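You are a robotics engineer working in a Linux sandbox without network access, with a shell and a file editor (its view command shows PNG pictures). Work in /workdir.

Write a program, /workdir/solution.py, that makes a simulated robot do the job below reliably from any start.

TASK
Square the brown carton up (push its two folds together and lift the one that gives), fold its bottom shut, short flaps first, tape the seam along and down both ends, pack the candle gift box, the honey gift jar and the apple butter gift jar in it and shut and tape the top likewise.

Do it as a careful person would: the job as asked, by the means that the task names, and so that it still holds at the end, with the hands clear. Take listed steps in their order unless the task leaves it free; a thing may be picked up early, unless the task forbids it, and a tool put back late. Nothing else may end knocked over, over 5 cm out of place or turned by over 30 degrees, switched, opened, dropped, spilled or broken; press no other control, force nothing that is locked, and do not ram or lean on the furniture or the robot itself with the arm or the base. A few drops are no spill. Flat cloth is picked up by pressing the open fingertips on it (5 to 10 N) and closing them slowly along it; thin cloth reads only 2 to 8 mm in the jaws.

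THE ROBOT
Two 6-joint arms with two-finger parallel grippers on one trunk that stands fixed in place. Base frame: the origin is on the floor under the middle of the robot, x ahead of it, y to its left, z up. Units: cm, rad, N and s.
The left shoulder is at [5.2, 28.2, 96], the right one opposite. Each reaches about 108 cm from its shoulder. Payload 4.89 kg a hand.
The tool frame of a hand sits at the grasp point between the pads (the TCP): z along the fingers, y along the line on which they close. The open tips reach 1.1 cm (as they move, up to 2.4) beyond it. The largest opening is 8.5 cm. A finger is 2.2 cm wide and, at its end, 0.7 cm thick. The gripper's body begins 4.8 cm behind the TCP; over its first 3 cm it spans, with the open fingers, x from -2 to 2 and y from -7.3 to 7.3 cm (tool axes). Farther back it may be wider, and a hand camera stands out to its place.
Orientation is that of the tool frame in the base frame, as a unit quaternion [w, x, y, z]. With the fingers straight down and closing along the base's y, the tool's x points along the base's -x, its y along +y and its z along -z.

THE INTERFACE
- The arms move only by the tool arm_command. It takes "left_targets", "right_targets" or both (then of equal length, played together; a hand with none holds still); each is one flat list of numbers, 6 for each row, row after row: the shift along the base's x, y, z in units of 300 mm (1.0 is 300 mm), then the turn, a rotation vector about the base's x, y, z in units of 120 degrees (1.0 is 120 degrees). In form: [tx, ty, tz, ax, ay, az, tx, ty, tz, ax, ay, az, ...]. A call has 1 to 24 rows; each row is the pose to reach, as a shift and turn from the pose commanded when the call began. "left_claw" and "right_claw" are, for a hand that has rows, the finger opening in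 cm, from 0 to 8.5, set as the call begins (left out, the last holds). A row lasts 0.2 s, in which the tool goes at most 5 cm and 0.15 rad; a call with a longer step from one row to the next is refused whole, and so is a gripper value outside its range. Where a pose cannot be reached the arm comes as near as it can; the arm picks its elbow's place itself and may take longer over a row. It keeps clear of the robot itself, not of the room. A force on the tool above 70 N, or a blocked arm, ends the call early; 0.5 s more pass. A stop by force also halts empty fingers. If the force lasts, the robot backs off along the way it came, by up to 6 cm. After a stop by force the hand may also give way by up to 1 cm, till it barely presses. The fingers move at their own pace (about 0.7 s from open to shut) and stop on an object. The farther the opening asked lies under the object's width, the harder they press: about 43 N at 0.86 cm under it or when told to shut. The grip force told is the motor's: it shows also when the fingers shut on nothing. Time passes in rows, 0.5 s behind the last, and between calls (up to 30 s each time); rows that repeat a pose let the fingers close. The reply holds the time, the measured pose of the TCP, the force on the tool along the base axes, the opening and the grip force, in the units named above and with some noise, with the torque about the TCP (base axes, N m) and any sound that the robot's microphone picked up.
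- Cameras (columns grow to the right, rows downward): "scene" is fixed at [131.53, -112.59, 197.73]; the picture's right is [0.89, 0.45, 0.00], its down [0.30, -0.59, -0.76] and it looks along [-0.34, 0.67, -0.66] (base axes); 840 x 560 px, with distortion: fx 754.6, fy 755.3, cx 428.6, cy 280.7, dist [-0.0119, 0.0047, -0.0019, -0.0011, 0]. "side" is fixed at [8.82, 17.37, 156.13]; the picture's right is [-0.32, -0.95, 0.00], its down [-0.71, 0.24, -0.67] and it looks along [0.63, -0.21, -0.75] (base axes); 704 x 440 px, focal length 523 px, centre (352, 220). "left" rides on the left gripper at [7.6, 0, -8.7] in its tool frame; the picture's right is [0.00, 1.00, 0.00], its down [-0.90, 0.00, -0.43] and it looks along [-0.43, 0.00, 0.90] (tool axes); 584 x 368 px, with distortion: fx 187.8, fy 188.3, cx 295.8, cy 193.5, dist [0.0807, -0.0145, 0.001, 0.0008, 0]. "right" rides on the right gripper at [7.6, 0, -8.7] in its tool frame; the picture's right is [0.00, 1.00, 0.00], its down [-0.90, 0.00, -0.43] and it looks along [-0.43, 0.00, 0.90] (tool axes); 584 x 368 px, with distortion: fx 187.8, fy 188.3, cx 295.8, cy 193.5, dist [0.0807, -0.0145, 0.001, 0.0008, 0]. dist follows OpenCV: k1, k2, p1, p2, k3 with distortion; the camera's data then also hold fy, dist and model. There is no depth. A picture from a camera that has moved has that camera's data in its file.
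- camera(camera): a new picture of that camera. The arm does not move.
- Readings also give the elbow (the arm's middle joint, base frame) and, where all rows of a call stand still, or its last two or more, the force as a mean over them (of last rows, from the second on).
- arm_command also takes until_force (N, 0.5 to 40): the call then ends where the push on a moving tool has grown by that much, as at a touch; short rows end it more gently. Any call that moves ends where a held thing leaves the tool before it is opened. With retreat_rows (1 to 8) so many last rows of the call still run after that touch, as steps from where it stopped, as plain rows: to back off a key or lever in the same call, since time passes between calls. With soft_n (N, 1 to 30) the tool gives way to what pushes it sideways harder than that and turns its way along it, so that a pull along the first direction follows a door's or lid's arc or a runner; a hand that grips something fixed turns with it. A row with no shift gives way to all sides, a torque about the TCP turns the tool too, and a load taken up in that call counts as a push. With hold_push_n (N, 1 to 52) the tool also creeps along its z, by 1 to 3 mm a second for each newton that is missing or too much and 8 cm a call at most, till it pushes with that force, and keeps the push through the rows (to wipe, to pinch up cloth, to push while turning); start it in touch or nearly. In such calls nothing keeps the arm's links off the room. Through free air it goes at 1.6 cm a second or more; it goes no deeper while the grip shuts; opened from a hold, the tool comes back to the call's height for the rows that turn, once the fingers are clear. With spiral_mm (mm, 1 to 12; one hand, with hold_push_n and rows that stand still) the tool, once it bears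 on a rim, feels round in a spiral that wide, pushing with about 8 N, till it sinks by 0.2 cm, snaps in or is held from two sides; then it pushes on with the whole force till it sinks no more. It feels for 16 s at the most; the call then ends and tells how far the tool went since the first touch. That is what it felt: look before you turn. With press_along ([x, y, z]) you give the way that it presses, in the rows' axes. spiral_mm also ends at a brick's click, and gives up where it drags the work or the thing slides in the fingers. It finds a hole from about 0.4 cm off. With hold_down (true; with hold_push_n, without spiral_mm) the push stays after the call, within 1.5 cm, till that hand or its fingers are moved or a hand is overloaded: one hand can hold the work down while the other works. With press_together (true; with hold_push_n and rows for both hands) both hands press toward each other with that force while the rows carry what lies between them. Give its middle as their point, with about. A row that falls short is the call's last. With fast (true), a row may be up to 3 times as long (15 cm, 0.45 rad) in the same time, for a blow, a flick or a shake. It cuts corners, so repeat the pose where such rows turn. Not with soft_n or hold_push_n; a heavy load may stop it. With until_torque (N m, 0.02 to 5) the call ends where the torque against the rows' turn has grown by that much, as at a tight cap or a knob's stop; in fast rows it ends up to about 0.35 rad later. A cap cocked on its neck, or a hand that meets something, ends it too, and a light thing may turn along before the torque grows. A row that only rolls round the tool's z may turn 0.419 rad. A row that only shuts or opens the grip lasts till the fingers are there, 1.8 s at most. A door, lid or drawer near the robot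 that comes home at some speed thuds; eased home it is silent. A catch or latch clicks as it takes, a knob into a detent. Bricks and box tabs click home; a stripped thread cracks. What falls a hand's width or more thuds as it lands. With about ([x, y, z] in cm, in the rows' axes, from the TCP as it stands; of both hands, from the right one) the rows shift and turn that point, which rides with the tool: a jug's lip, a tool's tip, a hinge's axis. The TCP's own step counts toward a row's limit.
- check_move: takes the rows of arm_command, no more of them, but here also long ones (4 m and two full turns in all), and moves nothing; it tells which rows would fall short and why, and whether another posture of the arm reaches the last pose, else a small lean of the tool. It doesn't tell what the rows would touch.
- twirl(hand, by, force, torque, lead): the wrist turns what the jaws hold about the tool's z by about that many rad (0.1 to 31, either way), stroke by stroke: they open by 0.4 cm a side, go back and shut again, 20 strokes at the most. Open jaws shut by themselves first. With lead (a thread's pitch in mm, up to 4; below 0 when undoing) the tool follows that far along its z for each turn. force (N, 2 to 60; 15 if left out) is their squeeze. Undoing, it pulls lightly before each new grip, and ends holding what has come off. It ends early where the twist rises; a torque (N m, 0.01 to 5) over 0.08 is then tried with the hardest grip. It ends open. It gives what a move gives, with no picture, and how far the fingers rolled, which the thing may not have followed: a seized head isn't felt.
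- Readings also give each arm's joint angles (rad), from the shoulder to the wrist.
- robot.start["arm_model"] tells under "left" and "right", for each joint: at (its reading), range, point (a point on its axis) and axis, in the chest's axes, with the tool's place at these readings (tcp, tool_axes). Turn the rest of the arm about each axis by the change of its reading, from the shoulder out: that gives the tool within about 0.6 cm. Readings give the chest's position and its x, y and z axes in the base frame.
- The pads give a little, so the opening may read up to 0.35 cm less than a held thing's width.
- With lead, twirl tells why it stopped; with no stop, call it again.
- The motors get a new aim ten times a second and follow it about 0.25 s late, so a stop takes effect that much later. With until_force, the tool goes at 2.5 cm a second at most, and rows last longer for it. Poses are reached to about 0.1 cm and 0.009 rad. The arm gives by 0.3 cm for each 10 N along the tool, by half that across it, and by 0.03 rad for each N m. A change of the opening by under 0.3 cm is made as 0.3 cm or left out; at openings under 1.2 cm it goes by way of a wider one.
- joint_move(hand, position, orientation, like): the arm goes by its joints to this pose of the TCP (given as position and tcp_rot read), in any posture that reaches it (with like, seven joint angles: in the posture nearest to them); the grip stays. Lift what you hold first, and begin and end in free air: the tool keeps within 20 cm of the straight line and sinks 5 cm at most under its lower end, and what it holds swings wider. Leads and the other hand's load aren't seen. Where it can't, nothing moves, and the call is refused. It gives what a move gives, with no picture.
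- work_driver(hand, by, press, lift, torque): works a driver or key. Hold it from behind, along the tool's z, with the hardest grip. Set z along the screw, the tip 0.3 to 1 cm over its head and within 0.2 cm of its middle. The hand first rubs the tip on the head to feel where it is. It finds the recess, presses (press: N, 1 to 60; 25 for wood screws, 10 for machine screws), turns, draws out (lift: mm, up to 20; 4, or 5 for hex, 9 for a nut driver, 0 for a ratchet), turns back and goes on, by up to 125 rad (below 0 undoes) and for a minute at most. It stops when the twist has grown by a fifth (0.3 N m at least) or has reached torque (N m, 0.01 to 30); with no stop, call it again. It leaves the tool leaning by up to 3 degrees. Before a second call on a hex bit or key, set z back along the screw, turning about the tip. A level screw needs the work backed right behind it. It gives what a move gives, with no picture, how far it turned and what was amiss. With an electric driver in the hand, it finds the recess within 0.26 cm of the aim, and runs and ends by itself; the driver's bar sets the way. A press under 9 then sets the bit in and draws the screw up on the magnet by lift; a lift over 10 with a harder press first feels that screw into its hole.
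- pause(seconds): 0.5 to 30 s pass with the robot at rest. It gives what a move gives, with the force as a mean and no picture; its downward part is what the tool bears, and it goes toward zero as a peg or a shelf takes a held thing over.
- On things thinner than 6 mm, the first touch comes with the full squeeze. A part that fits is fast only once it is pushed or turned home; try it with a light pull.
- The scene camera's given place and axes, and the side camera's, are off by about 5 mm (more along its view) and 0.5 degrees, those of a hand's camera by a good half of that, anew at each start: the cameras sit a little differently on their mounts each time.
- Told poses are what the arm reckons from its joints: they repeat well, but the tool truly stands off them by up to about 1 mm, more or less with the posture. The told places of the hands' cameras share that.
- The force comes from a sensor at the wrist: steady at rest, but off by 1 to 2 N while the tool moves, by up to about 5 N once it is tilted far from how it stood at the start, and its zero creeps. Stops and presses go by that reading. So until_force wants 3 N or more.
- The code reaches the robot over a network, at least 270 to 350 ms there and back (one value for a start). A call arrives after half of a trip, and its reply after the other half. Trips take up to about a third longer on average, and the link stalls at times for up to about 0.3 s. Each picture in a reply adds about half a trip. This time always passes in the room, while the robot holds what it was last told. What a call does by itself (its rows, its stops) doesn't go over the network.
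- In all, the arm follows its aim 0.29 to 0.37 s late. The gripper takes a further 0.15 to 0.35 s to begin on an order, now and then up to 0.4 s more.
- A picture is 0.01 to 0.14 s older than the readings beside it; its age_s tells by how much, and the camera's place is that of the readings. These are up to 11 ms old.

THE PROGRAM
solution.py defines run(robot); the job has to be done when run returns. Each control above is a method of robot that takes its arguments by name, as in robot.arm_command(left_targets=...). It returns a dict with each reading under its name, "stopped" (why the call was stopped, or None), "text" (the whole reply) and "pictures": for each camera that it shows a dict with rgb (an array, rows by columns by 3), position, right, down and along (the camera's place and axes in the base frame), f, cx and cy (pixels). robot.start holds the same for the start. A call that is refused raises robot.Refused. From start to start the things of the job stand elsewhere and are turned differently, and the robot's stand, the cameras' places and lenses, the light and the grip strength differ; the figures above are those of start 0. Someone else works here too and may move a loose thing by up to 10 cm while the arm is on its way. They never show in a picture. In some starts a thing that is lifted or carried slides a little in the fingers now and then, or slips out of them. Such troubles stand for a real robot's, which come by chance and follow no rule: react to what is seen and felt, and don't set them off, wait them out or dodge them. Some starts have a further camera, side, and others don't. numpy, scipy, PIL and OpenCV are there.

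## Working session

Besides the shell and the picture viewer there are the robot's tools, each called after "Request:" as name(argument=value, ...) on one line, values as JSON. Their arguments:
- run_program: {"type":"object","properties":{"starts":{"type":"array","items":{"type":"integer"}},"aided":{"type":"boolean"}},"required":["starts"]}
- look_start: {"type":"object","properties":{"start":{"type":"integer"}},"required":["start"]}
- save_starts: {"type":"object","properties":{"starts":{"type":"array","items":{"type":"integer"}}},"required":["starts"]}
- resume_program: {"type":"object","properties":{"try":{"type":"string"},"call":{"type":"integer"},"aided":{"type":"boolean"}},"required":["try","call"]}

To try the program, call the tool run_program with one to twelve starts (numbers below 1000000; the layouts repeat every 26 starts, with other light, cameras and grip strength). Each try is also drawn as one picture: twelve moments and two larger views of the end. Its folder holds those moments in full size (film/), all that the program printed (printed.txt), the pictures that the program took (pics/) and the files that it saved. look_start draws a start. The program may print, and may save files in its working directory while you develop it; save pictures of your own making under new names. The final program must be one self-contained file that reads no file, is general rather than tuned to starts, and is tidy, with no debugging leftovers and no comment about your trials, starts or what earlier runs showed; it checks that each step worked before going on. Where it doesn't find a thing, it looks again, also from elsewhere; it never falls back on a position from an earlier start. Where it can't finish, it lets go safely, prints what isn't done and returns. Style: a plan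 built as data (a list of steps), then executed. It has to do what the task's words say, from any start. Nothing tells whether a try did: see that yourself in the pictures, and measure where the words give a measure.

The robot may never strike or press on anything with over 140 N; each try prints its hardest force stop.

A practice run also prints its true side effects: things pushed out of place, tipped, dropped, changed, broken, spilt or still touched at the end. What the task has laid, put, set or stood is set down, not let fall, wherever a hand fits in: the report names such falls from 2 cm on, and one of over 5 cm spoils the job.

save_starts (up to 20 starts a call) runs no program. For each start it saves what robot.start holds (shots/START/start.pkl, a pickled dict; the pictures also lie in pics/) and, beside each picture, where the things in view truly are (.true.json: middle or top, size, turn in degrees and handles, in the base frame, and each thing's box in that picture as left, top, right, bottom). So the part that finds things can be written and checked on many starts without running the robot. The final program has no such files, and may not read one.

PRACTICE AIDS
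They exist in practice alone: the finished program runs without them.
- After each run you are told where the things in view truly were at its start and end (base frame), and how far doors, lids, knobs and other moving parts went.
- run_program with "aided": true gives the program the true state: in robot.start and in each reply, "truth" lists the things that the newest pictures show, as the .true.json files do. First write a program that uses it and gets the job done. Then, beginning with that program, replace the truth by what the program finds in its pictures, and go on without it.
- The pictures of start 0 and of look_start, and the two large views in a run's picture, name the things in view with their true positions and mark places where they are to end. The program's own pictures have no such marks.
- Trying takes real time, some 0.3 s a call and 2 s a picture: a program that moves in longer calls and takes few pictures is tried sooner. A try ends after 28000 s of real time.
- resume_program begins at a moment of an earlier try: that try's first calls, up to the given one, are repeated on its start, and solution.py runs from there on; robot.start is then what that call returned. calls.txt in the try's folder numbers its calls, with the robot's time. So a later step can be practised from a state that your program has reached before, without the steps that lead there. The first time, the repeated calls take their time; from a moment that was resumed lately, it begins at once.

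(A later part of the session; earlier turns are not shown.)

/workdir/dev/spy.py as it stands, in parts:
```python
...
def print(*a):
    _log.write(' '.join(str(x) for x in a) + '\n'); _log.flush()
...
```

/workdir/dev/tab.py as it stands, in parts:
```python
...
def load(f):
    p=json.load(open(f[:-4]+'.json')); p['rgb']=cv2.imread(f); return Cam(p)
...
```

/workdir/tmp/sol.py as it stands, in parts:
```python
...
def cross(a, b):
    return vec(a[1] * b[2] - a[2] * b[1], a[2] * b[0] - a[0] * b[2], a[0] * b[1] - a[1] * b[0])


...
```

Request:
run_program(starts=[122,124,126,128,130,131,132,133,134,143,146,155])

```text
start 122: the program ran to its end; ended at 1135 s after 428 calls; force stops 0; side effects: none; picture: runs/089_start122/film.png
truly, at the start (base frame, cm): brown carton middle [72.0, -9.8, 74.2], turned -39.0 degrees; candle gift box middle [52.3, 15.0, 75.6], turned 80.0 degrees; brown carton inside top [68.8, -13.6, 81.8], turned -39.0 degrees; honey gift jar middle [37.5, 8.6, 77.0], turned 74.0 degrees; apple butter gift jar middle [46.7, 2.0, 77.0], turned -151.0 degrees; brown carton left bottom flap middle [63.6, -14.5, 74.8], turned to 0.0 degrees (shut 90.0, open 0.0); brown carton front bottom flap middle [66.0, -17.0, 74.2], turned to 0.0 degrees (shut 90.0, open 0.0); brown carton left wall middle [69.3, -7.5, 74.8], turned to 2.0 degrees (shut 90.0, open 0.0); brown carton back bottom flap middle [77.6, -26.5, 75.1], turned to 0.0 degrees (shut 90.0, open 0.0); brown carton left top flap middle [75.0, -0.6, 74.8], turned to 0.0 degrees (shut 90.0, open 0.0); leaflet middle [102.3, 16.4, 87.3], turned -49.0 degrees; brown carton front top flap middle [77.9, -2.5, 74.2], turned to 0.0 degrees (shut 90.0, open 0.0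); brown carton right bottom flap middle [80.6, -28.5, 74.4], turned to -0.0 degrees (shut 90.0, open 0.0); brown carton back wall middle [83.6, -19.3, 75.1], turned to 178.0 degrees (shut 90.0, open 0.0); brown carton right wall middle [86.3, -21.5, 74.4], turned to 2.0 degrees (shut 90.0, open 0.0)
truly, at the end (base frame, cm): brown carton middle [70.3, -4.3, 79.7], turned -45.0 degrees; candle gift box middle [69.5, -13.5, 76.3], turned -133.0 degrees; brown carton inside top [64.9, -9.7, 74.8], turned -45.0 degrees; honey gift jar middle [67.2, -6.7, 77.4], turned 159.0 degrees; apple butter gift jar middle [62.2, -11.8, 77.4], turned 119.0 degrees; brown carton back top flap middle [62.3, -12.6, 85.3], turned to 90.3 degrees (shut 90.0, open 0.0); brown carton right top flap middle [70.1, -15.1, 84.9], turned to 90.8 degrees (shut 90.0, open 0.0); brown carton back wall middle [59.6, -15.3, 79.7], turned to 91.1 degrees (shut 90.0, open 0.0); brown carton right wall middle [72.8, -17.7, 79.7], turned to 88.9 degrees (shut 90.0, open 0.0); brown carton front top flap middle [67.6, -7.0, 85.3], turned to 90.3 degrees (shut 90.0, open 0.0); brown carton left top flap middle [59.8, -4.5, 84.9], turned to 90.6 degrees (shut 90.0, open 0.0)
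truly, parts that move: brown carton left bottom flap turns from 90 (shut) to 0 (open) degrees: 0 at the start, 0 to 151.6 on the way, 89.7 at the end; brown carton front bottom flap turns from 90 (shut) to 0 (open) degrees: 0 at the start, 0 to 90.4 on the way, 90 at the end; brown carton left wall turns from 90 (shut) to 0 (open) degrees: 2 at the start, 2 to 133.9 on the way, 88.9 at the end; brown carton back bottom flap turns from 90 (shut) to 0 (open) degrees: 0 at the start, 0 to 90.4 on the way, 90 at the end; brown carton left top flap turns from 90 (shut) to 0 (open) degrees: 0 at the start, 0 to 148.8 on the way, 90.6 at the end; brown carton front top flap turns from 90 (shut) to 0 (open) degrees: 0 at the start, -80.5 to 90.3 on the way, 90.3 at the end; brown carton right bottom flap turns from 90 (shut) to 0 (open) degrees: -0 at the start, -0 to 148.2 on the way, 89.7 at the end; brown carton back wall turns from 90 (shut) to 0 (open) degrees: 178 at the start, 46.1 to 178 on the way, 91.1 at the end
The carton is packed and taped.

start 124: the program ran to its end; ended at 1200 s after 463 calls; force stops 0; side effects: none; picture: runs/089_start124/film.png
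truly, at the start (base frame, cm): brown carton middle [76.7, -18.7, 74.2], turned -45.0 degrees; candle gift box middle [64.8, 11.7, 75.6], turned 151.0 degrees; brown carton inside top [73.2, -22.2, 81.8], turned -45.0 degrees; honey gift jar middle [75.9, 4.7, 77.0], turned 125.0 degrees; apple butter gift jar middle [63.5, -0.8, 77.0], turned 89.0 degrees; brown carton left bottom flap middle [67.9, -22.6, 74.8], turned to 0.0 degrees (shut 90.0, open 0.0); brown carton front bottom flap middle [70.1, -25.4, 74.2], turned to 0.0 degrees (shut 90.0, open 0.0); brown carton back bottom flap middle [80.7, -36.0, 75.1], turned to 0.0 degrees (shut 90.0, open 0.0); brown carton left wall middle [74.2, -16.3, 74.8], turned to 2.0 degrees (shut 90.0, open 0.0); brown carton right bottom flap middle [83.4, -38.2, 74.4], turned to -0.0 degrees (shut 90.0, open 0.0); brown carton back wall middle [87.3, -29.3, 75.1], turned to 178.0 degrees (shut 90.0, open 0.0)
truly, at the end (base frame, cm): brown carton middle [70.0, -4.5, 79.7], turned -48.0 degrees; candle gift box middle [68.4, -13.1, 76.3], turned -137.0 degrees; brown carton inside top [64.4, -9.6, 74.8], turned -48.0 degrees; honey gift jar middle [66.7, -6.4, 77.4], turned -92.0 degrees; apple butter gift jar middle [61.1, -11.4, 77.5], turned -30.0 degrees; brown carton back top flap middle [61.7, -12.5, 85.3], turned to 90.2 degrees (shut 90.0, open 0.0); brown carton right top flap middle [69.4, -15.3, 84.9], turned to 90.9 degrees (shut 90.0, open 0.0); brown carton back wall middle [58.9, -15.1, 79.7], turned to 91.4 degrees (shut 90.0, open 0.0); brown carton right wall middle [72.0, -18.1, 79.7], turned to 88.6 degrees (shut 90.0, open 0.0); brown carton front top flap middle [67.2, -7.1, 85.3], turned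 to 90.4 degrees (shut 90.0, open 0.0); brown carton left top flap middle [59.6, -4.3, 84.8], turned to 92.5 degrees (shut 90.0, open 0.0)
truly, parts that move: brown carton left bottom flap turns from 90 (shut) to 0 (open) degrees: 0 at the start, 0 to 150.2 on the way, 89.7 at the end; brown carton front bottom flap turns from 90 (shut) to 0 (open) degrees: 0 at the start, 0 to 90.4 on the way, 90 at the end; brown carton back bottom flap turns from 90 (shut) to 0 (open) degrees: 0 at the start, 0 to 90.4 on the way, 90 at the end; brown carton left wall turns from 90 (shut) to 0 (open) degrees: 2 at the start, 2 to 133.2 on the way, 88.6 at the end; brown carton right bottom flap turns from 90 (shut) to 0 (open) degrees: -0 at the start, -0.1 to 150.1 on the way, 89.7 at the end; brown carton back wall turns from 90 (shut) to 0 (open) degrees: 178 at the start, 46.8 to 178 on the way, 91.4 at the end; brown carton right wall turns from 90 (shut) to 0 (open) degrees: 2 at the start, 2 to 133.2 on the way, 88.6 at the end; brown carton right top flap turns from 90 (shut) to 0 (open) degrees: -0 at the start, -0 to 146.7 on the way, 90.9 at the end
The carton is packed and taped.

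start 126: the program ran to its end; ended at 1169 s after 450 calls; force stops 0; side effects: none; picture: runs/089_start126/film.png
truly, at the start (base frame, cm): brown carton middle [80.0, -13.8, 74.2], turned -50.0 degrees; candle gift box middle [68.2, 12.0, 75.6], turned -73.0 degrees; brown carton inside top [76.1, -17.0, 81.8], turned -50.0 degrees; honey gift jar middle [60.7, 3.6, 77.0], turned 127.0 degrees; apple butter gift jar middle [50.9, 4.9, 77.0], turned -138.0 degrees; brown carton back bottom flap middle [82.3, -31.4, 75.1], turned to 0.0 degrees (shut 90.0, open 0.0); brown carton right bottom flap middle [84.9, -33.8, 74.4], turned to -0.0 degrees (shut 90.0, open 0.0); brown carton front bottom flap middle [72.7, -19.8, 74.2], turned to 0.0 degrees (shut 90.0, open 0.0); brown carton left bottom flap middle [70.8, -16.9, 74.8], turned to 0.0 degrees (shut 90.0, open 0.0); brown carton back wall middle [89.5, -25.4, 75.1], turned to 178.0 degrees (shut 90.0, open 0.0); brown carton right wall middle [91.8, -28.1, 74.4], turned to 2.0 degrees (shut 90.0, open 0.0); brown carton left wall middle [77.7, -11.1, 74.8], turned to 2.0 degrees (shut 90.0, open 0.0)
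truly, at the end (base frame, cm): brown carton middle [70.1, -4.8, 79.7], turned -46.0 degrees; candle gift box middle [68.5, -14.2, 76.3], turned -134.0 degrees; brown carton inside top [64.5, -10.2, 74.8], turned -46.0 degrees; honey gift jar middle [66.5, -7.2, 77.4], turned -148.0 degrees; apple butter gift jar middle [61.5, -12.3, 77.4], turned 107.0 degrees; brown carton back top flap middle [61.9, -13.0, 85.3], turned to 90.3 degrees (shut 90.0, open 0.0); brown carton right top flap middle [69.7, -15.6, 84.9], turned to 90.4 degrees (shut 90.0, open 0.0); brown carton back wall middle [59.2, -15.7, 79.7], turned to 91.2 degrees (shut 90.0, open 0.0); brown carton right wall middle [72.4, -18.3, 79.7], turned to 88.8 degrees (shut 90.0, open 0.0); brown carton front top flap middle [67.3, -7.5, 85.3], turned to 90.3 degrees (shut 90.0, open 0.0); brown carton left top flap middle [59.6, -4.9, 84.8], turned to 91.1 degrees (shut 90.0, open 0.0)
truly, parts that move: brown carton back bottom flap turns from 90 (shut) to 0 (open) degrees: 0 at the start, 0 to 90.4 on the way, 90 at the end; brown carton right bottom flap turns from 90 (shut) to 0 (open) degrees: -0 at the start, -0.1 to 150 on the way, 89.7 at the end; brown carton front bottom flap turns from 90 (shut) to 0 (open) degrees: 0 at the start, 0 to 90.4 on the way, 90 at the end; brown carton left bottom flap turns from 90 (shut) to 0 (open) degrees: 0 at the start, 0 to 149.4 on the way, 89.7 at the end; brown carton back wall turns from 90 (shut) to 0 (open) degrees: 178 at the start, 46 to 178 on the way, 91.2 at the end; brown carton right wall turns from 90 (shut) to 0 (open) degrees: 2 at the start, 2 to 134 on the way, 88.8 at the end; brown carton left wall turns from 90 (shut) to 0 (open) degrees: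 2 at the start, 2 to 134 on the way, 88.8 at the end; brown carton back top flap turns from 90 (shut) to 0 (open) degrees: 0 at the start, -78.2 to 90.3 on the way, 90.3 at the end
The carton is packed and taped.

start 128: the program ran to its end; ended at 1214 s after 473 calls; force stops 0; side effects: none; picture: runs/089_start128/film.png
truly, at the start (base frame, cm): brown carton middle [79.3, -6.2, 74.2], turned -57.0 degrees; candle gift box middle [67.3, 25.5, 75.6], turned -64.0 degrees; brown carton inside top [75.1, -9.0, 81.8], turned -57.0 degrees; honey gift jar middle [65.3, 5.5, 77.0], turned 136.0 degrees; apple butter gift jar middle [52.3, 13.8, 77.0], turned -91.0 degrees; brown carton front bottom flap middle [71.4, -11.4, 74.2], turned to 0.0 degrees (shut 90.0, open 0.0); brown carton left bottom flap middle [69.8, -8.2, 74.8], turned to 0.0 degrees (shut 90.0, open 0.0); brown carton back bottom flap middle [79.6, -23.9, 75.1], turned to 0.0 degrees (shut 90.0, open 0.0); brown carton right bottom flap middle [81.8, -26.7, 74.4], turned to -0.0 degrees (shut 90.0, open 0.0); brown carton left wall middle [77.4, -3.3, 74.8], turned to 2.0 degrees (shut 90.0, open 0.0); brown carton back wall middle [87.5, -18.8, 75.1], turned to 178.0 degrees (shut 90.0, open 0.0); brown carton right wall middle [89.4, -21.8, 74.4], turned to 2.0 degrees (shut 90.0, open 0.0); brown carton left top flap middle [84.9, 1.6, 74.8], turned to 0.0 degrees (shut 90.0, open 0.0)
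truly, at the end (base frame, cm): brown carton middle [73.4, 0.6, 79.7], turned -47.0 degrees; candle gift box middle [71.7, -9.3, 76.3], turned 45.0 degrees; brown carton inside top [67.8, -4.6, 74.8], turned -47.0 degrees; honey gift jar middle [70.0, -2.3, 77.4], turned -121.0 degrees; apple butter gift jar middle [65.2, -6.8, 77.4], turned 153.0 degrees; brown carton back top flap middle [65.3, -7.5, 85.3], turned to 90.3 degrees (shut 90.0, open 0.0); brown carton right top flap middle [72.9, -10.2, 84.9], turned to 90.9 degrees (shut 90.0, open 0.0); brown carton back wall middle [62.5, -10.2, 79.7], turned to 91.6 degrees (shut 90.0, open 0.0)
truly, parts that move: brown carton front bottom flap turns from 90 (shut) to 0 (open) degrees: 0 at the start, 0 to 90.4 on the way, 90 at the end; brown carton left bottom flap turns from 90 (shut) to 0 (open) degrees: 0 at the start, 0 to 150.1 on the way, 89.7 at the end; brown carton back bottom flap turns from 90 (shut) to 0 (open) degrees: 0 at the start, 0 to 90.4 on the way, 90 at the end; brown carton right bottom flap turns from 90 (shut) to 0 (open) degrees: -0 at the start, -0 to 150.3 on the way, 89.7 at the end; brown carton left wall turns from 90 (shut) to 0 (open) degrees: 2 at the start, 2 to 133.7 on the way, 88.4 at the end; brown carton back wall turns from 90 (shut) to 0 (open) degrees: 178 at the start, 46.3 to 178 on the way, 91.6 at the end; brown carton right wall turns from 90 (shut) to 0 (open) degrees: 2 at the start, 2 to 133.7 on the way, 88.4 at the end; brown carton left top flap turns from 90 (shut) to 0 (open) degrees: 0 at the start, 0 to 148.3 on the way, 90.1 at the end
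clear the way: the candle gift box is no longer under the hand
The carton is packed and taped.

start 130: the program ran to its end; ended at 1195 s after 446 calls; force stops 0; side effects: none; picture: runs/089_start130/film.png
truly, at the start (base frame, cm): brown carton middle [76.7, -4.6, 74.2], turned -45.0 degrees; candle gift box middle [64.0, 22.7, 75.6], turned 66.0 degrees; brown carton inside top [73.2, -8.1, 81.8], turned -45.0 degrees; honey gift jar middle [59.3, -0.3, 77.0], turned 151.0 degrees; apple butter gift jar middle [46.3, 17.0, 77.0], turned 174.0 degrees; brown carton back bottom flap middle [80.7, -21.8, 75.1], turned to 0.0 degrees (shut 90.0, open 0.0); brown carton front bottom flap middle [70.1, -11.2, 74.2], turned to 0.0 degrees (shut 90.0, open 0.0); brown carton left bottom flap middle [67.9, -8.5, 74.8], turned to 0.0 degrees (shut 90.0, open 0.0); brown carton right bottom flap middle [83.4, -24.0, 74.4], turned to -0.0 degrees (shut 90.0, open 0.0); brown carton back wall middle [87.3, -15.2, 75.1], turned to 178.0 degrees (shut 90.0, open 0.0); brown carton left wall middle [74.2, -2.1, 74.8], turned to 2.0 degrees (shut 90.0, open 0.0); brown carton right wall middle [89.8, -17.7, 74.4], turned to 2.0 degrees (shut 90.0, open 0.0); brown carton back top flap middle [94.0, -8.6, 75.1], turned to 0.0 degrees (shut 90.0, open 0.0)
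truly, at the end (base frame, cm): brown carton middle [71.8, -1.7, 79.7], turned -48.0 degrees; candle gift box middle [70.1, -11.4, 76.3], turned 43.0 degrees; brown carton inside top [66.1, -6.9, 74.8], turned -48.0 degrees; honey gift jar middle [68.3, -4.3, 77.4], turned -146.0 degrees; apple butter gift jar middle [63.1, -9.0, 77.4], turned 57.0 degrees; brown carton back top flap middle [63.4, -9.7, 85.3], turned to 90.3 degrees (shut 90.0, open 0.0); brown carton right top flap middle [71.1, -12.5, 84.9], turned to 90.7 degrees (shut 90.0, open 0.0); brown carton back wall middle [60.6, -12.3, 79.7], turned to 91.1 degrees (shut 90.0, open 0.0); brown carton right wall middle [73.7, -15.3, 79.7], turned to 88.9 degrees (shut 90.0, open 0.0)
truly, parts that move: brown carton back bottom flap turns from 90 (shut) to 0 (open) degrees: 0 at the start, 0 to 90.4 on the way, 90 at the end; brown carton front bottom flap turns from 90 (shut) to 0 (open) degrees: 0 at the start, 0 to 90.4 on the way, 90 at the end; brown carton left bottom flap turns from 90 (shut) to 0 (open) degrees: 0 at the start, 0 to 150.9 on the way, 89.7 at the end; brown carton right bottom flap turns from 90 (shut) to 0 (open) degrees: -0 at the start, -0.1 to 150.1 on the way, 89.7 at the end; brown carton back wall turns from 90 (shut) to 0 (open) degrees: 178 at the start, 45 to 178 on the way, 91.1 at the end; brown carton left wall turns from 90 (shut) to 0 (open) degrees: 2 at the start, 2 to 135 on the way, 88.9 at the end; brown carton right wall turns from 90 (shut) to 0 (open) degrees: 2 at the start, 2 to 135 on the way, 88.9 at the end; brown carton back top flap turns from 90 (shut) to 0 (open) degrees: 0 at the start, -79.5 to 90.4 on the way, 90.3 at the end
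The carton is packed and taped.

start 131: the program ran to its end; ended at 1213 s after 465 calls; force stops 0; side effects: none; picture: runs/089_start131/film.png
truly, at the start (base frame, cm): brown carton middle [83.2, -16.5, 74.2], turned -55.0 degrees; candle gift box middle [78.0, 6.9, 75.6], turned 0.0 degrees; brown carton inside top [79.1, -19.4, 81.8], turned -55.0 degrees; honey gift jar middle [52.8, -12.4, 77.0], turned 55.0 degrees; apple butter gift jar middle [55.9, 9.8, 77.0], turned -60.0 degrees; brown carton left bottom flap middle [73.8, -18.8, 74.8], turned to 0.0 degrees (shut 90.0, open 0.0); brown carton front bottom flap middle [75.5, -21.9, 74.2], turned to 0.0 degrees (shut 90.0, open 0.0); brown carton back bottom flap middle [84.2, -34.2, 75.1], turned to 0.0 degrees (shut 90.0, open 0.0); brown carton right bottom flap middle [86.5, -36.8, 74.4], turned to -0.0 degrees (shut 90.0, open 0.0)
truly, at the end (base frame, cm): brown carton middle [70.4, -5.2, 79.7], turned -48.0 degrees; candle gift box middle [68.9, -14.2, 76.3], turned 43.0 degrees; brown carton inside top [64.7, -10.4, 74.8], turned -48.0 degrees; honey gift jar middle [67.0, -7.4, 77.4], turned 138.0 degrees; apple butter gift jar middle [61.7, -12.2, 77.4], turned -178.0 degrees; brown carton back top flap middle [61.9, -13.1, 85.3], turned to 90.3 degrees (shut 90.0, open 0.0); brown carton right top flap middle [69.7, -15.9, 84.9], turned to 90.8 degrees (shut 90.0, open 0.0); brown carton back wall middle [59.1, -15.6, 79.7], turned to 90.2 degrees (shut 90.0, open 0.0); brown carton right wall middle [72.3, -18.7, 79.7], turned to 89.8 degrees (shut 90.0, open 0.0); brown carton front top flap middle [67.6, -7.8, 85.3], turned to 90.4 degrees (shut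 90.0, open 0.0); brown carton left top flap middle [59.8, -5.0, 84.8], turned to 91.0 degrees (shut 90.0, open 0.0); brown carton back bottom flap middle [61.9, -13.1, 74.2], turned to 90.0 degrees (shut 90.0, open 0.0)
truly, parts that move: brown carton left bottom flap turns from 90 (shut) to 0 (open) degrees: 0 at the start, 0 to 146.2 on the way, 89.7 at the end; brown carton front bottom flap turns from 90 (shut) to 0 (open) degrees: 0 at the start, 0 to 90.5 on the way, 90 at the end; brown carton back bottom flap turns from 90 (shut) to 0 (open) degrees: 0 at the start, 0 to 90.5 on the way, 90 at the end; brown carton right bottom flap turns from 90 (shut) to 0 (open) degrees: -0 at the start, -0.1 to 156.1 on the way, 89.7 at the end; brown carton right wall turns from 90 (shut) to 0 (open) degrees: 2 at the start, 2 to 133.7 on the way, 89.8 at the end; brown carton back wall turns from 90 (shut) to 0 (open) degrees: 178 at the start, 46.3 to 178 on the way, 90.2 at the end; brown carton right top flap turns from 90 (shut) to 0 (open) degrees: -0 at the start, -0 to 148.2 on the way, 90.8 at the end; brown carton back top flap turns from 90 (shut) to 0 (open) degrees: 0 at the start, -79.4 to 90.4 on the way, 90.3 at the end
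The carton is packed and taped.

start 132: the program ran to its end; ended at 1246 s after 466 calls; force stops 0; side effects: none; picture: runs/089_start132/film.png
truly, at the start (base frame, cm): brown carton middle [79.5, -13.8, 74.2], turned -35.0 degrees; candle gift box middle [69.3, 11.3, 75.6], turned 137.0 degrees; brown carton inside top [76.6, -17.8, 81.8], turned -35.0 degrees; honey gift jar middle [56.4, -12.6, 77.0], turned 9.0 degrees; apple butter gift jar middle [65.1, 0.4, 77.0], turned -51.0 degrees; brown carton left bottom flap middle [71.4, -19.1, 74.8], turned to 0.0 degrees (shut 90.0, open 0.0); brown carton front bottom flap middle [74.0, -21.4, 74.2], turned to 0.0 degrees (shut 90.0, open 0.0); brown carton back bottom flap middle [86.3, -30.1, 75.1], turned to 0.0 degrees (shut 90.0, open 0.0); brown carton left wall middle [76.6, -11.7, 74.8], turned to 2.0 degrees (shut 90.0, open 0.0); brown carton right bottom flap middle [89.3, -31.8, 74.4], turned to -0.0 degrees (shut 90.0, open 0.0)
truly, at the end (base frame, cm): brown carton middle [71.2, -3.6, 79.7], turned -47.0 degrees; candle gift box middle [69.8, -12.9, 76.3], turned -136.0 degrees; brown carton inside top [65.6, -8.8, 74.8], turned -47.0 degrees; honey gift jar middle [68.0, -5.8, 77.4], turned 93.0 degrees; apple butter gift jar middle [62.8, -10.8, 77.4], turned -168.0 degrees; brown carton back top flap middle [62.8, -11.5, 85.3], turned to 90.3 degrees (shut 90.0, open 0.0); brown carton right top flap middle [70.6, -14.2, 84.9], turned to 90.6 degrees (shut 90.0, open 0.0); brown carton back wall middle [60.0, -14.1, 79.7], turned to 90.5 degrees (shut 90.0, open 0.0); brown carton right wall middle [73.2, -17.0, 79.7], turned to 89.5 degrees (shut 90.0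, open 0.0); brown carton front top flap middle [68.4, -6.2, 85.3], turned to 90.3 degrees (shut 90.0, open 0.0)
truly, parts that move: brown carton left bottom flap turns from 90 (shut) to 0 (open) degrees: 0 at the start, 0 to 154.7 on the way, 91.1 at the end; brown carton front bottom flap turns from 90 (shut) to 0 (open) degrees: 0 at the start, 0 to 90.5 on the way, 90 at the end; brown carton back bottom flap turns from 90 (shut) to 0 (open) degrees: 0 at the start, 0 to 90.5 on the way, 90 at the end; brown carton left wall turns from 90 (shut) to 0 (open) degrees: 2 at the start, 2 to 133.6 on the way, 89.5 at the end; brown carton right bottom flap turns from 90 (shut) to 0 (open) degrees: -0 at the start, -0.1 to 145.7 on the way, 89.7 at the end; brown carton right wall turns from 90 (shut) to 0 (open) degrees: 2 at the start, 2 to 133.6 on the way, 89.5 at the end; brown carton back wall turns from 90 (shut) to 0 (open) degrees: 178 at the start, 46.4 to 178 on the way, 90.5 at the end; brown carton right top flap turns from 90 (shut) to 0 (open) degrees: -0 at the start, -0 to 149.3 on the way, 90.6 at the end
The carton is packed and taped.

start 133: the program ran to its end; ended at 1232 s after 479 calls; force stops 0; side effects: none; picture: runs/089_start133/film.png
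truly, at the start (base frame, cm): candle gift box middle [68.0, 12.2, 75.6], turned -175.0 degrees; brown carton inside top [81.7, -7.7, 81.8], turned -108.0 degrees; honey gift jar middle [62.3, -10.5, 77.0], turned 165.0 degrees; apple butter gift jar middle [47.4, 0.1, 77.0], turned -125.0 degrees; brown carton right bottom flap middle [72.0, -23.9, 74.4], turned to -0.0 degrees (shut 90.0, open 0.0); brown carton back bottom flap middle [72.7, -20.5, 75.1], turned to 0.0 degrees (shut 90.0, open 0.0); brown carton left bottom flap middle [79.0, -3.0, 74.8], turned to 0.0 degrees (shut 90.0, open 0.0); brown carton front bottom flap middle [77.5, -6.3, 74.2], turned to 0.0 degrees (shut 90.0, open 0.0); brown carton back wall middle [81.6, -23.4, 75.1], turned to 178.0 degrees (shut 90.0, open 0.0); brown carton left wall middle [87.5, -5.9, 74.8], turned to 2.0 degrees (shut 90.0, open 0.0)
truly, at the end (base frame, cm): brown carton middle [71.2, -3.8, 79.7], turned -47.0 degrees; candle gift box middle [69.5, -13.9, 76.3], turned -136.0 degrees; honey gift jar middle [67.7, -6.7, 77.4], turned -111.0 degrees; apple butter gift jar middle [62.6, -11.6, 77.4], turned 136.0 degrees; brown carton back top flap middle [63.0, -12.0, 85.3], turned to 90.2 degrees (shut 90.0, open 0.0); brown carton right top flap middle [70.6, -14.7, 84.9], turned to 90.1 degrees (shut 90.0, open 0.0); brown carton back wall middle [60.2, -14.6, 79.7], turned to 91.9 degrees (shut 90.0, open 0.0); brown carton right wall middle [73.3, -17.5, 79.7], turned to 88.1 degrees (shut 90.0, open 0.0); brown carton front top flap middle [68.4, -6.4, 85.3], turned to 90.3 degrees (shut 90.0, open 0.0)
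truly, parts that move: brown carton right bottom flap turns from 90 (shut) to 0 (open) degrees: -0 at the start, -0 to 148 on the way, 89.7 at the end; brown carton back bottom flap turns from 90 (shut) to 0 (open) degrees: 0 at the start, 0 to 90.3 on the way, 90 at the end; brown carton left bottom flap turns from 90 (shut) to 0 (open) degrees: 0 at the start, 0 to 149 on the way, 89.7 at the end; brown carton front bottom flap turns from 90 (shut) to 0 (open) degrees: 0 at the start, 0 to 90.3 on the way, 90 at the end; brown carton back wall turns from 90 (shut) to 0 (open) degrees: 178 at the start, 46.5 to 178 on the way, 91.9 at the end; brown carton left wall turns from 90 (shut) to 0 (open) degrees: 2 at the start, 2 to 133.5 on the way, 88.1 at the end; brown carton back top flap turns from 90 (shut) to 0 (open) degrees: 0 at the start, -79.3 to 90.3 on the way, 90.2 at the end; brown carton front top flap turns from 90 (shut) to 0 (open) degrees: 0 at the start, -78.3 to 90.3 on the way, 90.3 at the end
tape the bottom: the tape gun has slipped from the right hand
pack the apple butter gift jar: the apple butter gift jar is no longer under the hand
The carton is packed and taped.

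start 134: the program ran to its end; ended at 102 s after 56 calls; force stops 0; side effects: none; picture: runs/089_start134/film.png
truly, at the start (base frame, cm): brown carton middle [38.5, -50.6, 74.2], turned -88.0 degrees; candle gift box middle [45.9, -13.2, 75.6], turned -161.0 degrees; brown carton inside top [33.5, -50.7, 81.8], turned -88.0 degrees; honey gift jar middle [47.9, -29.1, 77.0], turned 128.0 degrees; apple butter gift jar middle [35.1, -28.0, 77.0], turned 146.0 degrees; brown carton left wall middle [38.3, -47.0, 74.8], turned to 2.0 degrees (shut 90.0, open 0.0); brown carton back wall middle [39.0, -65.5, 75.1], turned to 178.0 degrees (shut 90.0, open 0.0); brown carton left bottom flap middle [29.4, -47.4, 74.8], turned to 0.0 degrees (shut 90.0, open 0.0); brown carton front bottom flap middle [29.1, -50.9, 74.2], turned to 0.0 degrees (shut 90.0, open 0.0); brown carton left top flap middle [47.3, -46.7, 74.8], turned to 0.0 degrees (shut 90.0, open 0.0); brown carton front top flap middle [47.9, -50.2, 74.2], turned to 0.0 degrees (shut 90.0, open 0.0); brown carton back bottom flap middle [29.6, -65.9, 75.1], turned to 0.0 degrees (shut 90.0, open 0.0); brown carton back top flap middle [48.4, -65.2, 75.1], turned to 0.0 degrees (shut 90.0, open 0.0); brown carton right wall middle [39.1, -69.1, 74.4], turned to 2.0 degrees (shut 90.0, open 0.0); brown carton right bottom flap middle [30.1, -69.4, 74.4], turned to -0.0 degrees (shut 90.0, open 0.0); brown carton right top flap middle [48.1, -68.7, 74.4], turned to -0.0 degrees (shut 90.0, open 0.0)
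truly, at the end (base frame, cm): brown carton middle [38.5, -50.6, 74.2], turned -88.0 degrees; candle gift box middle [45.9, -13.2, 75.6], turned -161.0 degrees; brown carton inside top [33.5, -50.7, 81.8], turned -88.0 degrees; honey gift jar middle [47.9, -29.1, 77.0], turned 128.0 degrees; apple butter gift jar middle [29.4, -30.6, 77.0], turned 146.0 degrees; brown carton left bottom flap middle [29.4, -47.4, 74.8], turned to 0.0 degrees (shut 90.0, open 0.0); brown carton left wall middle [38.3, -47.0, 74.8], turned to 2.0 degrees (shut 90.0, open 0.0); brown carton front bottom flap middle [29.1, -50.9, 74.2], turned to 0.0 degrees (shut 90.0, open 0.0); brown carton left top flap middle [47.3, -46.7, 74.8], turned to 0.0 degrees (shut 90.0, open 0.0); brown carton front top flap middle [47.9, -50.2, 74.2], turned to 0.0 degrees (shut 90.0, open 0.0); brown carton back bottom flap middle [29.6, -65.9, 75.1], turned to 0.0 degrees (shut 90.0, open 0.0); brown carton back wall middle [39.0, -65.5, 75.1], turned to 178.0 degrees (shut 90.0, open 0.0); brown carton right bottom flap middle [30.1, -69.4, 74.4], turned to -0.0 degrees (shut 90.0, open 0.0); brown carton back top flap middle [48.4, -65.2, 75.1], turned to 0.0 degrees (shut 90.0, open 0.0); brown carton right wall middle [39.1, -69.1, 74.4], turned to 2.0 degrees (shut 90.0, open 0.0)
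truly, parts that move: brown carton left wall turns from 90 (shut) to 0 (open) degrees: 2 at the start, 2 to 2 on the way, 2 at the end; brown carton back wall turns from 90 (shut) to 0 (open) degrees: 178 at the start, 178 to 178 on the way, 178 at the end; brown carton left bottom flap turns from 90 (shut) to 0 (open) degrees: 0 at the start, 0 to 0 on the way, 0 at the end; brown carton front bottom flap turns from 90 (shut) to 0 (open) degrees: 0 at the start, 0 to 0 on the way, 0 at the end; brown carton left top flap turns from 90 (shut) to 0 (open) degrees: 0 at the start, 0 to 0 on the way, 0 at the end; brown carton front top flap turns from 90 (shut) to 0 (open) degrees: 0 at the start, 0 to 0 on the way, 0 at the end; brown carton back bottom flap turns from 90 (shut) to 0 (open) degrees: 0 at the start, 0 to 0 on the way, 0 at the end; brown carton back top flap turns from 90 (shut) to 0 (open) degrees: 0 at the start, 0 to 0 on the way, 0 at the end
clear the way: the apple butter gift jar is no longer under the hand
clear the way: a pose was out of reach
clear the way: a pose was out of reach
clear the way: a pose was out of reach
clear the way: a pose was out of reach
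Not done: clear the way; bring the tape gun within reach; square the carton; turn it bottom up; fold the short bottom flaps; fold the long bottom flaps; tape the bottom; lay the carton on its side; stand it on its bottom; spread the long top flaps; pack the candle gift box; pack the honey gift jar; pack the apple butter gift jar; fold the short top flaps; fold the long top flaps; tape the top; leave the tape gun in order; take the hands away

start 143: the program ran to its end; ended at 1338 s after 485 calls; force stops 0; side effects: none; picture: runs/089_start143/film.png
truly, at the start (base frame, cm): brown carton middle [36.3, -54.7, 74.2], turned -90.0 degrees; candle gift box middle [60.2, -21.0, 75.6], turned -92.0 degrees; brown carton inside top [31.3, -54.7, 81.8], turned -90.0 degrees; honey gift jar middle [47.4, -32.5, 77.0], turned 12.0 degrees; apple butter gift jar middle [38.7, -28.5, 77.0], turned 140.0 degrees; brown carton left wall middle [36.3, -51.2, 74.8], turned to 2.0 degrees (shut 90.0, open 0.0); brown carton left top flap middle [45.3, -51.2, 74.8], turned to 0.0 degrees (shut 90.0, open 0.0); brown carton left bottom flap middle [27.3, -51.2, 74.8], turned to 0.0 degrees (shut 90.0, open 0.0); brown carton front top flap middle [45.7, -54.8, 74.2], turned to 0.0 degrees (shut 90.0, open 0.0); brown carton front bottom flap middle [26.9, -54.7, 74.2], turned to 0.0 degrees (shut 90.0, open 0.0); brown carton back wall middle [36.2, -69.7, 75.1], turned to 178.0 degrees (shut 90.0, open 0.0); brown carton back top flap middle [45.6, -69.8, 75.1], turned to 0.0 degrees (shut 90.0, open 0.0); brown carton back bottom flap middle [26.9, -69.7, 75.1], turned to 0.0 degrees (shut 90.0, open 0.0); brown carton right wall middle [36.2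, -73.3, 74.4], turned to 2.0 degrees (shut 90.0, open 0.0); brown carton right top flap middle [45.2, -73.3, 74.4], turned to -0.0 degrees (shut 90.0, open 0.0); brown carton right bottom flap middle [27.2, -73.2, 74.4], turned to -0.0 degrees (shut 90.0, open 0.0)
truly, at the end (base frame, cm): brown carton middle [59.4, -14.2, 79.7], turned -58.0 degrees; candle gift box middle [56.9, -23.1, 76.3], turned -146.0 degrees; honey gift jar middle [56.1, -16.1, 77.4], turned 21.0 degrees; apple butter gift jar middle [50.3, -19.8, 77.4], turned 33.0 degrees; brown carton right top flap middle [56.9, -24.6, 84.7], turned to 93.4 degrees (shut 90.0, open 0.0); brown carton back top flap middle [49.7, -20.5, 85.3], turned to 90.4 degrees (shut 90.0, open 0.0); brown carton right wall middle [58.9, -27.8, 79.7], turned to 89.6 degrees (shut 90.0, open 0.0); brown carton front top flap middle [56.2, -16.2, 85.3], turned to 90.4 degrees (shut 90.0, open 0.0); brown carton back wall middle [46.5, -22.5, 79.7], turned to 90.4 degrees (shut 90.0, open 0.0); brown carton left top flap middle [49.0, -12.1, 84.8], turned to 91.9 degrees (shut 90.0, open 0.0); brown carton back bottom flap middle [49.7, -20.5, 74.2], turned to 90.0 degrees (shut 90.0, open 0.0); brown carton front bottom flap middle [56.2, -16.2, 74.2], turned to 90.0 degrees (shut 90.0, open 0.0); brown carton left wall middle [46.9, -8.9, 79.7], turned to 89.6 degrees (shut 90.0, open 0.0)
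truly, parts that move: brown carton left wall turns from 90 (shut) to 0 (open) degrees: 2 at the start, 2 to 134.2 on the way, 89.6 at the end; brown carton left top flap turns from 90 (shut) to 0 (open) degrees: 0 at the start, 0 to 145.4 on the way, 91.9 at the end; brown carton left bottom flap turns from 90 (shut) to 0 (open) degrees: 0 at the start, 0 to 145.4 on the way, 89.7 at the end; brown carton front top flap turns from 90 (shut) to 0 (open) degrees: 0 at the start, -80.4 to 90.5 on the way, 90.4 at the end; brown carton front bottom flap turns from 90 (shut) to 0 (open) degrees: 0 at the start, -0.3 to 90.6 on the way, 90 at the end; brown carton back wall turns from 90 (shut) to 0 (open) degrees: 178 at the start, 45.8 to 178 on the way, 90.4 at the end; brown carton back top flap turns from 90 (shut) to 0 (open) degrees: 0 at the start, -79 to 90.5 on the way, 90.4 at the end; brown carton back bottom flap turns from 90 (shut) to 0 (open) degrees: 0 at the start, -0.5 to 90.6 on the way, 90 at the end
clear the way: the honey gift jar is no longer under the hand
The carton is packed and taped.

start 146: the program ran to its end; ended at 1234 s after 473 calls; force stops 0; side effects: none; picture: runs/089_start146/film.png
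truly, at the start (base frame, cm): brown carton middle [73.4, -11.1, 74.2], turned 16.0 degrees; candle gift box middle [65.1, 15.1, 75.6], turned 74.0 degrees; brown carton inside top [74.8, -15.8, 81.8], turned 16.0 degrees; honey gift jar middle [51.4, -3.1, 77.0], turned -9.0 degrees; apple butter gift jar middle [44.4, 3.8, 77.0], turned 86.0 degrees; brown carton left bottom flap middle [72.6, -20.7, 74.8], turned to 0.0 degrees (shut 90.0, open 0.0); brown carton left top flap middle [67.5, -3.4, 74.8], turned to 0.0 degrees (shut 90.0, open 0.0); brown carton front bottom flap middle [76.0, -20.1, 74.2], turned to 0.0 degrees (shut 90.0, open 0.0); brown carton front top flap middle [70.7, -2.1, 74.2], turned to 0.0 degrees (shut 90.0, open 0.0); brown carton left wall middle [70.0, -12.1, 74.8], turned to 2.0 degrees (shut 90.0, open 0.0)
truly, at the end (base frame, cm): brown carton middle [72.2, -1.5, 79.7], turned -48.0 degrees; candle gift box middle [70.9, -10.6, 76.3], turned 43.0 degrees; brown carton inside top [66.5, -6.7, 74.8], turned -48.0 degrees; honey gift jar middle [69.2, -3.5, 77.4], turned 54.0 degrees; apple butter gift jar middle [63.7, -8.4, 77.4], turned -10.0 degrees; brown carton back top flap middle [63.7, -9.3, 85.3], turned to 90.3 degrees (shut 90.0, open 0.0); brown carton right top flap middle [71.5, -12.2, 84.9], turned to 90.5 degrees (shut 90.0, open 0.0); brown carton back wall middle [60.9, -11.9, 79.7], turned to 90.1 degrees (shut 90.0, open 0.0); brown carton right wall middle [74.1, -15.0, 79.7], turned to 89.9 degrees (shut 90.0, open 0.0)
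truly, parts that move: brown carton left bottom flap turns from 90 (shut) to 0 (open) degrees: 0 at the start, 0 to 151.6 on the way, 89.7 at the end; brown carton left top flap turns from 90 (shut) to 0 (open) degrees: 0 at the start, 0 to 149 on the way, 90.5 at the end; brown carton front bottom flap turns from 90 (shut) to 0 (open) degrees: 0 at the start, 0 to 90.4 on the way, 90 at the end; brown carton front top flap turns from 90 (shut) to 0 (open) degrees: 0 at the start, -78.9 to 90.3 on the way, 90.3 at the end; brown carton left wall turns from 90 (shut) to 0 (open) degrees: 2 at the start, 2 to 133.9 on the way, 89.9 at the end; brown carton back bottom flap turns from 90 (shut) to 0 (open) degrees: 0 at the start, 0 to 90.4 on the way, 90 at the end; brown carton back top flap turns from 90 (shut) to 0 (open) degrees: 0 at the start, -79.2 to 90.4 on the way, 90.3 at the end; brown carton back wall turns from 90 (shut) to 0 (open) degrees: 178 at the start, 46.1 to 178 on the way, 90.1 at the end
clear the way: the candle gift box is no longer under the hand
The carton is packed and taped.

start 155: the program ran to its end; ended at 1475 s after 569 calls; force stops 0; side effects: none; picture: runs/089_start155/film.png
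truly, at the start (base frame, cm): brown carton middle [82.4, -13.8, 74.2], turned -56.0 degrees; candle gift box middle [82.5, 15.8, 75.6], turned -37.0 degrees; brown carton inside top [78.3, -16.5, 81.8], turned -56.0 degrees; honey gift jar middle [63.2, -3.2, 77.0], turned -34.0 degrees; apple butter gift jar middle [66.0, 6.6, 77.0], turned -51.0 degrees; brown carton front bottom flap middle [74.6, -19.0, 74.2], turned to 0.0 degrees (shut 90.0, open 0.0); brown carton left bottom flap middle [73.0, -15.9, 74.8], turned to 0.0 degrees (shut 90.0, open 0.0); brown carton back bottom flap middle [83.1, -31.4, 75.1], turned to 0.0 degrees (shut 90.0, open 0.0); brown carton right bottom flap middle [85.4, -34.1, 74.4], turned to -0.0 degrees (shut 90.0, open 0.0); brown carton left wall middle [80.4, -10.9, 74.8], turned to 2.0 degrees (shut 90.0, open 0.0); brown carton back wall middle [90.8, -26.1, 75.1], turned to 178.0 degrees (shut 90.0, open 0.0); brown carton right wall middle [92.8, -29.1, 74.4], turned to 2.0 degrees (shut 90.0, open 0.0)
truly, at the end (base frame, cm): brown carton middle [71.4, -1.7, 79.7], turned -46.0 degrees; brown carton back top flap middle [63.2, -9.9, 85.3], turned to 90.2 degrees (shut 90.0, open 0.0); brown carton right top flap middle [71.0, -12.4, 84.9], turned to 90.9 degrees (shut 90.0, open 0.0); brown carton back wall middle [60.5, -12.5, 79.7], turned to 91.1 degrees (shut 90.0, open 0.0); brown carton right wall middle [73.7, -15.2, 79.7], turned to 88.9 degrees (shut 90.0, open 0.0)
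truly, parts that move: brown carton front bottom flap turns from 90 (shut) to 0 (open) degrees: 0 at the start, 0 to 90.4 on the way, 90 at the end; brown carton left bottom flap turns from 90 (shut) to 0 (open) degrees: 0 at the start, 0 to 147.3 on the way, 89.7 at the end; brown carton back bottom flap turns from 90 (shut) to 0 (open) degrees: 0 at the start, 0 to 90.4 on the way, 90 at the end; brown carton right bottom flap turns from 90 (shut) to 0 (open) degrees: -0 at the start, -0.1 to 152.4 on the way, 89.7 at the end; brown carton left wall turns from 90 (shut) to 0 (open) degrees: 2 at the start, 2 to 134.1 on the way, 88.9 at the end; brown carton back wall turns from 90 (shut) to 0 (open) degrees: 178 at the start, 45.9 to 178 on the way, 91.1 at the end; brown carton right wall turns from 90 (shut) to 0 (open) degrees: 2 at the start, 2 to 134.1 on the way, 88.9 at the end; brown carton back top flap turns from 90 (shut) to 0 (open) degrees: 0 at the start, -79.2 to 90.4 on the way, 90.2 at the end
pack the honey gift jar: the honey gift jar has slipped from the left hand
tape the top: the tape gun has slipped from the right hand
The carton is packed and taped.
```

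```bash
cd /workdir; sed -n 1,135p src/2_arms.py; tail -36 runs/089_start134/calls.txt | awk '{printf "%s:%s%s ", $1, int($2), substr($4,1,1)}'; python3 - <<'E'
import json,glob,os,numpy as np
for f in sorted(glob.glob('/workdir/runs/089_start134/pics/*.json'))[12:]:
    j=json.load(open(f)); y=np.array(j['right']); z=-0.43*np.array(j['down'])+0.9*np.array(j['along']); x=np.cross(y,z)
    print(os.path.basename(f)[:5],(np.array(j['position'])-7.6*x+8.7*z).round(1),x.round(2),z.round(2))
E
```

```text
# ---------------------------------------------------------------- a model of the arms

SHOULDER = vec(6, -42, 96)
UPPER_ARM, FOREARM, WRIST_ASIDE, WRIST_AHEAD, TOOL = 42.5, 39.2, 13.4, 10.0, 24.2
FINGER_REACH = 109.0
JOINT_RANGE = np.array([[-2.96, 2.96], [-1.65, 1.95], [-1.0, 2.86], [-1.15, 4.76], [0.15, 2.96], [-3.05, 3.05]])
MIRROR = {'right': np.eye(3), 'left': np.diag([1.0, -1.0, 1.0])}
EYE = vec(7.6, 0, -8.7)
ARM_BALLS = 18
HAND_BALLS = np.array([(0, 0, -25.7, 4.5), (0, 0, -20, 4.3), (0, 0, -15, 4.0), (0, 0, -11, 4.0), (7.8, 0, -9.5, 2.6),
                       (-4, 0, -10, 2.6), (0, 4.5, -5.5, 2.6), (0, -4.5, -5.5, 2.6), (0, 3, 0, 2.0), (0, -3, 0, 2.0)])


def tip_reach(opening):
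    """How far the fingertips stand beyond the TCP."""
    return float(np.interp(opening, [0, 3, 5, 7, 8.5], [2.4, 2.3, 2.05, 1.6, 1.1]))


def touching(point, normal, R, opening):
    """The pose in which the fingertips just touch a surface at this point."""
    facing = R.T @ normal
    clear = 1.1 * abs(facing[0]) + (opening / 2 + 0.7) * abs(facing[1])
    return Pose(point - R[:, 2] * tip_reach(opening) + normal * clear, R)


def joints(hand, pose):
    """The joint angles for a pose (the left arm as the right one's mirror image) and the room left, in cm."""
    mirror = MIRROR[hand]
    x, z = mirror @ pose.R[:, 0], mirror @ pose.R[:, 2]
    wrist = mirror @ pose.p - TOOL * z - SHOULDER
    pan = math.atan2(wrist[1], wrist[0]) - math.asin(min(1.0, WRIST_ASIDE / math.hypot(wrist[0], wrist[1])))
    ahead, beside = vec(math.cos(pan), math.sin(pan), 0), vec(-math.sin(pan), math.cos(pan), 0)
    pitch = math.atan2(-(z @ ahead), -z[2])
    link = ahead * math.cos(pitch) - UP * math.sin(pitch)
    out, high = (wrist - WRIST_AHEAD * link) @ ahead, wrist[2] - WRIST_AHEAD * link[2]
    span = math.hypot(out, high)
    elbow = math.acos(max(-1.0, min(1.0, (span ** 2 - UPPER_ARM ** 2 - FOREARM ** 2) / (2 * UPPER_ARM * FOREARM))))
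    lift = math.atan2(out, high) - math.atan2(FOREARM * math.sin(elbow), UPPER_ARM + FOREARM * math.cos(elbow))
    q = vec(pan, lift, elbow, (lift + elbow - pitch + 1.33) % math.tau - 1.33,
            math.acos(max(-1.0, min(1.0, z @ beside))), math.atan2(cross(x, link) @ z, -link @ x))
    to_limit = min((q - JOINT_RANGE[:, 0]).min(), (JOINT_RANGE[:, 1] - q).min())
    return q, min(UPPER_ARM + FOREARM - span, 25 * to_limit)


def room(hand, *poses):
    return min(joints(hand, pose)[1] for pose in poses)


def body(hand, q, load=()):
    """The tool's pose at these joint angles, and balls (x, y, z, radius) that cover the arm, hand and load."""
    ahead, beside = vec(math.cos(q[0]), math.sin(q[0]), 0), vec(-math.sin(q[0]), math.cos(q[0]), 0)
    pitch = q[1] + q[2] - q[3]
    link = ahead * math.cos(pitch) - UP * math.sin(pitch)
    elbow = SHOULDER + UPPER_ARM * (ahead * math.sin(q[1]) + UP * math.cos(q[1]))
    wrist = elbow + FOREARM * (ahead * math.sin(q[1] + q[2]) + UP * math.cos(q[1] + q[2]))
    z = beside * math.cos(q[4]) - math.sin(q[4]) * (ahead * math.sin(pitch) + UP * math.cos(pitch))
    x = -link * math.cos(q[5]) - cross(z, link) * math.sin(q[5])
    mirror = MIRROR[hand]
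    pose = Pose(mirror @ (wrist + WRIST_AHEAD * link + WRIST_ASIDE * beside + TOOL * z), frame(mirror @ z, mirror @ x))
    arm = [(*(SHOULDER + (elbow - SHOULDER) * k + 13.8 * beside), 6.2) for k in (0, 0.25, 0.5, 0.75, 1.0)]
    arm += [(*point, 6.2) for point in (SHOULDER, elbow, elbow + 6 * beside)]
    arm += [(*(elbow + (wrist - elbow) * k + 0.7 * beside), 4.5) for k in (0.2, 0.36, 0.52, 0.68, 0.84)]
    arm += [(*(wrist + k * beside), 4.5) for k in (-1.5, 4, 9)]
    arm += [(*(wrist + WRIST_ASIDE * beside + k * link), 4.5) for k in (-1.5, 4)]
    arm, tool = np.array(arm), np.array([*HAND_BALLS, *load])
    arm[:, :3] = arm[:, :3] @ mirror
    tool[:, :3] = pose.p + tool[:, :3] @ pose.R.T
    return pose, np.vstack([arm, tool])


def arm_gap(one, other):
    """The room between two arms' balls, beyond what the robot keeps free by itself."""
    distance = np.linalg.norm(one[:, None, :3] - other[None, :, :3], axis=2)
    return float((distance - one[:, None, 3] - other[None, :, 3]).min()) - 3.0


def within_reach(hand, pose):
    """The pose, drawn in toward the shoulder as far as is needed to reach it."""
    inward = unit((MIRROR[hand] @ SHOULDER - pose.p) * vec(1, 1, 0))
    for distance in range(0, 40, 2):
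        if joints(hand, moved(pose, inward * distance))[0][2] > 0.35:
            break
    return moved(pose, inward * distance)


def outward(hand, point):
    """The level direction in which this arm points when it reaches for the point."""
    offset = MIRROR[hand] @ point - SHOULDER
    return MIRROR[hand] @ heading(bearing(offset) - math.degrees(math.asin(min(1.0, WRIST_ASIDE / norm(offset[:2])))))


def leaning(direction, tilt):
    """Fingers down but tilted toward a direction, with the camera on the opposite side."""
    return frame(direction * sin(tilt) - UP * cos(tilt), -direction * cos(tilt) - UP * sin(tilt))


def camera_over(R):
    """The same fingers with the camera on the other side."""
    return R @ np.diag([-1.0, -1.0, 1.0])


def aside(hand, turn=0.0):
    """Where a hand waits that has nothing to do: before its shoulder, or turned outward from there."""
    place = SHOULDER + 49 * heading(-turn) + UP * 12
    return Pose(MIRROR[hand] @ place, leaning(MIRROR[hand] @ heading(-turn), 0))


def overlook(hand, point, distance, short=0.0):
    """A pose from which the hand's camera, aimed this far short of a point, sees it from above, past the fingers."""
    point = point - short * outward(hand, point)
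    direction = outward(hand, point)
    for tilt in range(0, 51, 5):
        R = leaning(direction, tilt)
        pose = Pose(point - (R[:, 2] - 0.1 * R[:, 0]) * distance - R @ EYE, R)
        if room(hand, pose) > 2:
            break
    return within_reach(hand, pose)


# ---------------------------------------------------------------- moving the arms

def between(start, goal, count):
    turn = twist(start.R, goal.R)
    return [Pose(start.p + (goal.p - start.p) * k / count, Rotation.from_rotvec(turn * k / count).as_matrix() @ start.R)
            for k in range(1, count + 1)]


def rows_needed(start, goal, step, turn):
    return max(1, math.ceil(max(norm(goal.p - start.p) / step, norm(twist(start.R, goal.R)) / turn) - 1e-6))


class Arms:
    """Both arms, with the poses that they were last told to take."""

    def __init__(self, robot, bench):
21:46a 22:48a 23:48c 24:49c 25:50c 26:53a 27:53c 28:55a 29:57a 30:58c 31:60a 32:63a 33:64a 34:66a 35:66c 36:68a 37:71a 38:71c 39:73a 40:76a 41:77a 42:79a 43:79c 44:81a 45:84a 46:84c 47:86a 48:89a 49:90a 50:92a 51:92c 52:94a 53:97a 54:97c 55:99a 56:102a 013_s [ -12.6 -121.3  166.6] [0.18 0.23 0.95] [ 0.59  0.75 -0.29]
014_s [ 81.6 -73.9 157. ] [-0.44  0.41  0.8 ] [-0.58  0.54 -0.6 ]
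020_r [ 34.8 -28.1  89.3] [-1. -0. -0.] [ 0.  0. -1.]
023_r [ 35.1 -27.8  82.3] [-1.   -0.    0.01] [-0.01  0.   -1.  ]
028_r [ 35.2 -27.7  89.3] [-1.   -0.    0.01] [-0.01  0.   -1.  ]
029_s [ -12.6 -121.3  166.6] [0.18 0.23 0.95] [ 0.59  0.75 -0.29]
030_s [ 81.6 -73.9 157. ] [-0.44  0.41  0.8 ] [-0.58  0.54 -0.6 ]
032_r [ 29.2 -30.4  89.3] [-1.   -0.    0.01] [-0.01  0.   -1.  ]
036_r [ 29.4 -30.5  82.3] [-1. -0. -0.] [ 0. -0. -1.]
043_r [ 29.3 -30.4  89.3] [-1. -0. -0.] [ 0.    0.01 -1.  ]
046_r [ 29.3 -30.5  82.2] [-1.    0.01  0.  ] [-0.  0. -1.]
053_r [ 29.3 -30.4  89.3] [-1. -0.  0.] [-0.  0. -1.]
056_r [ 29.4 -30.5  82.3] [-1. -0.  0.] [-0.  0. -1.]
063_r [ 29.3 -30.5  89.4] [-1. -0. -0.] [ 0. -0. -1.]
066_r [ 29.3 -30.4  82.2] [-1.    0.01  0.  ] [-0.    0.01 -1.  ]
```

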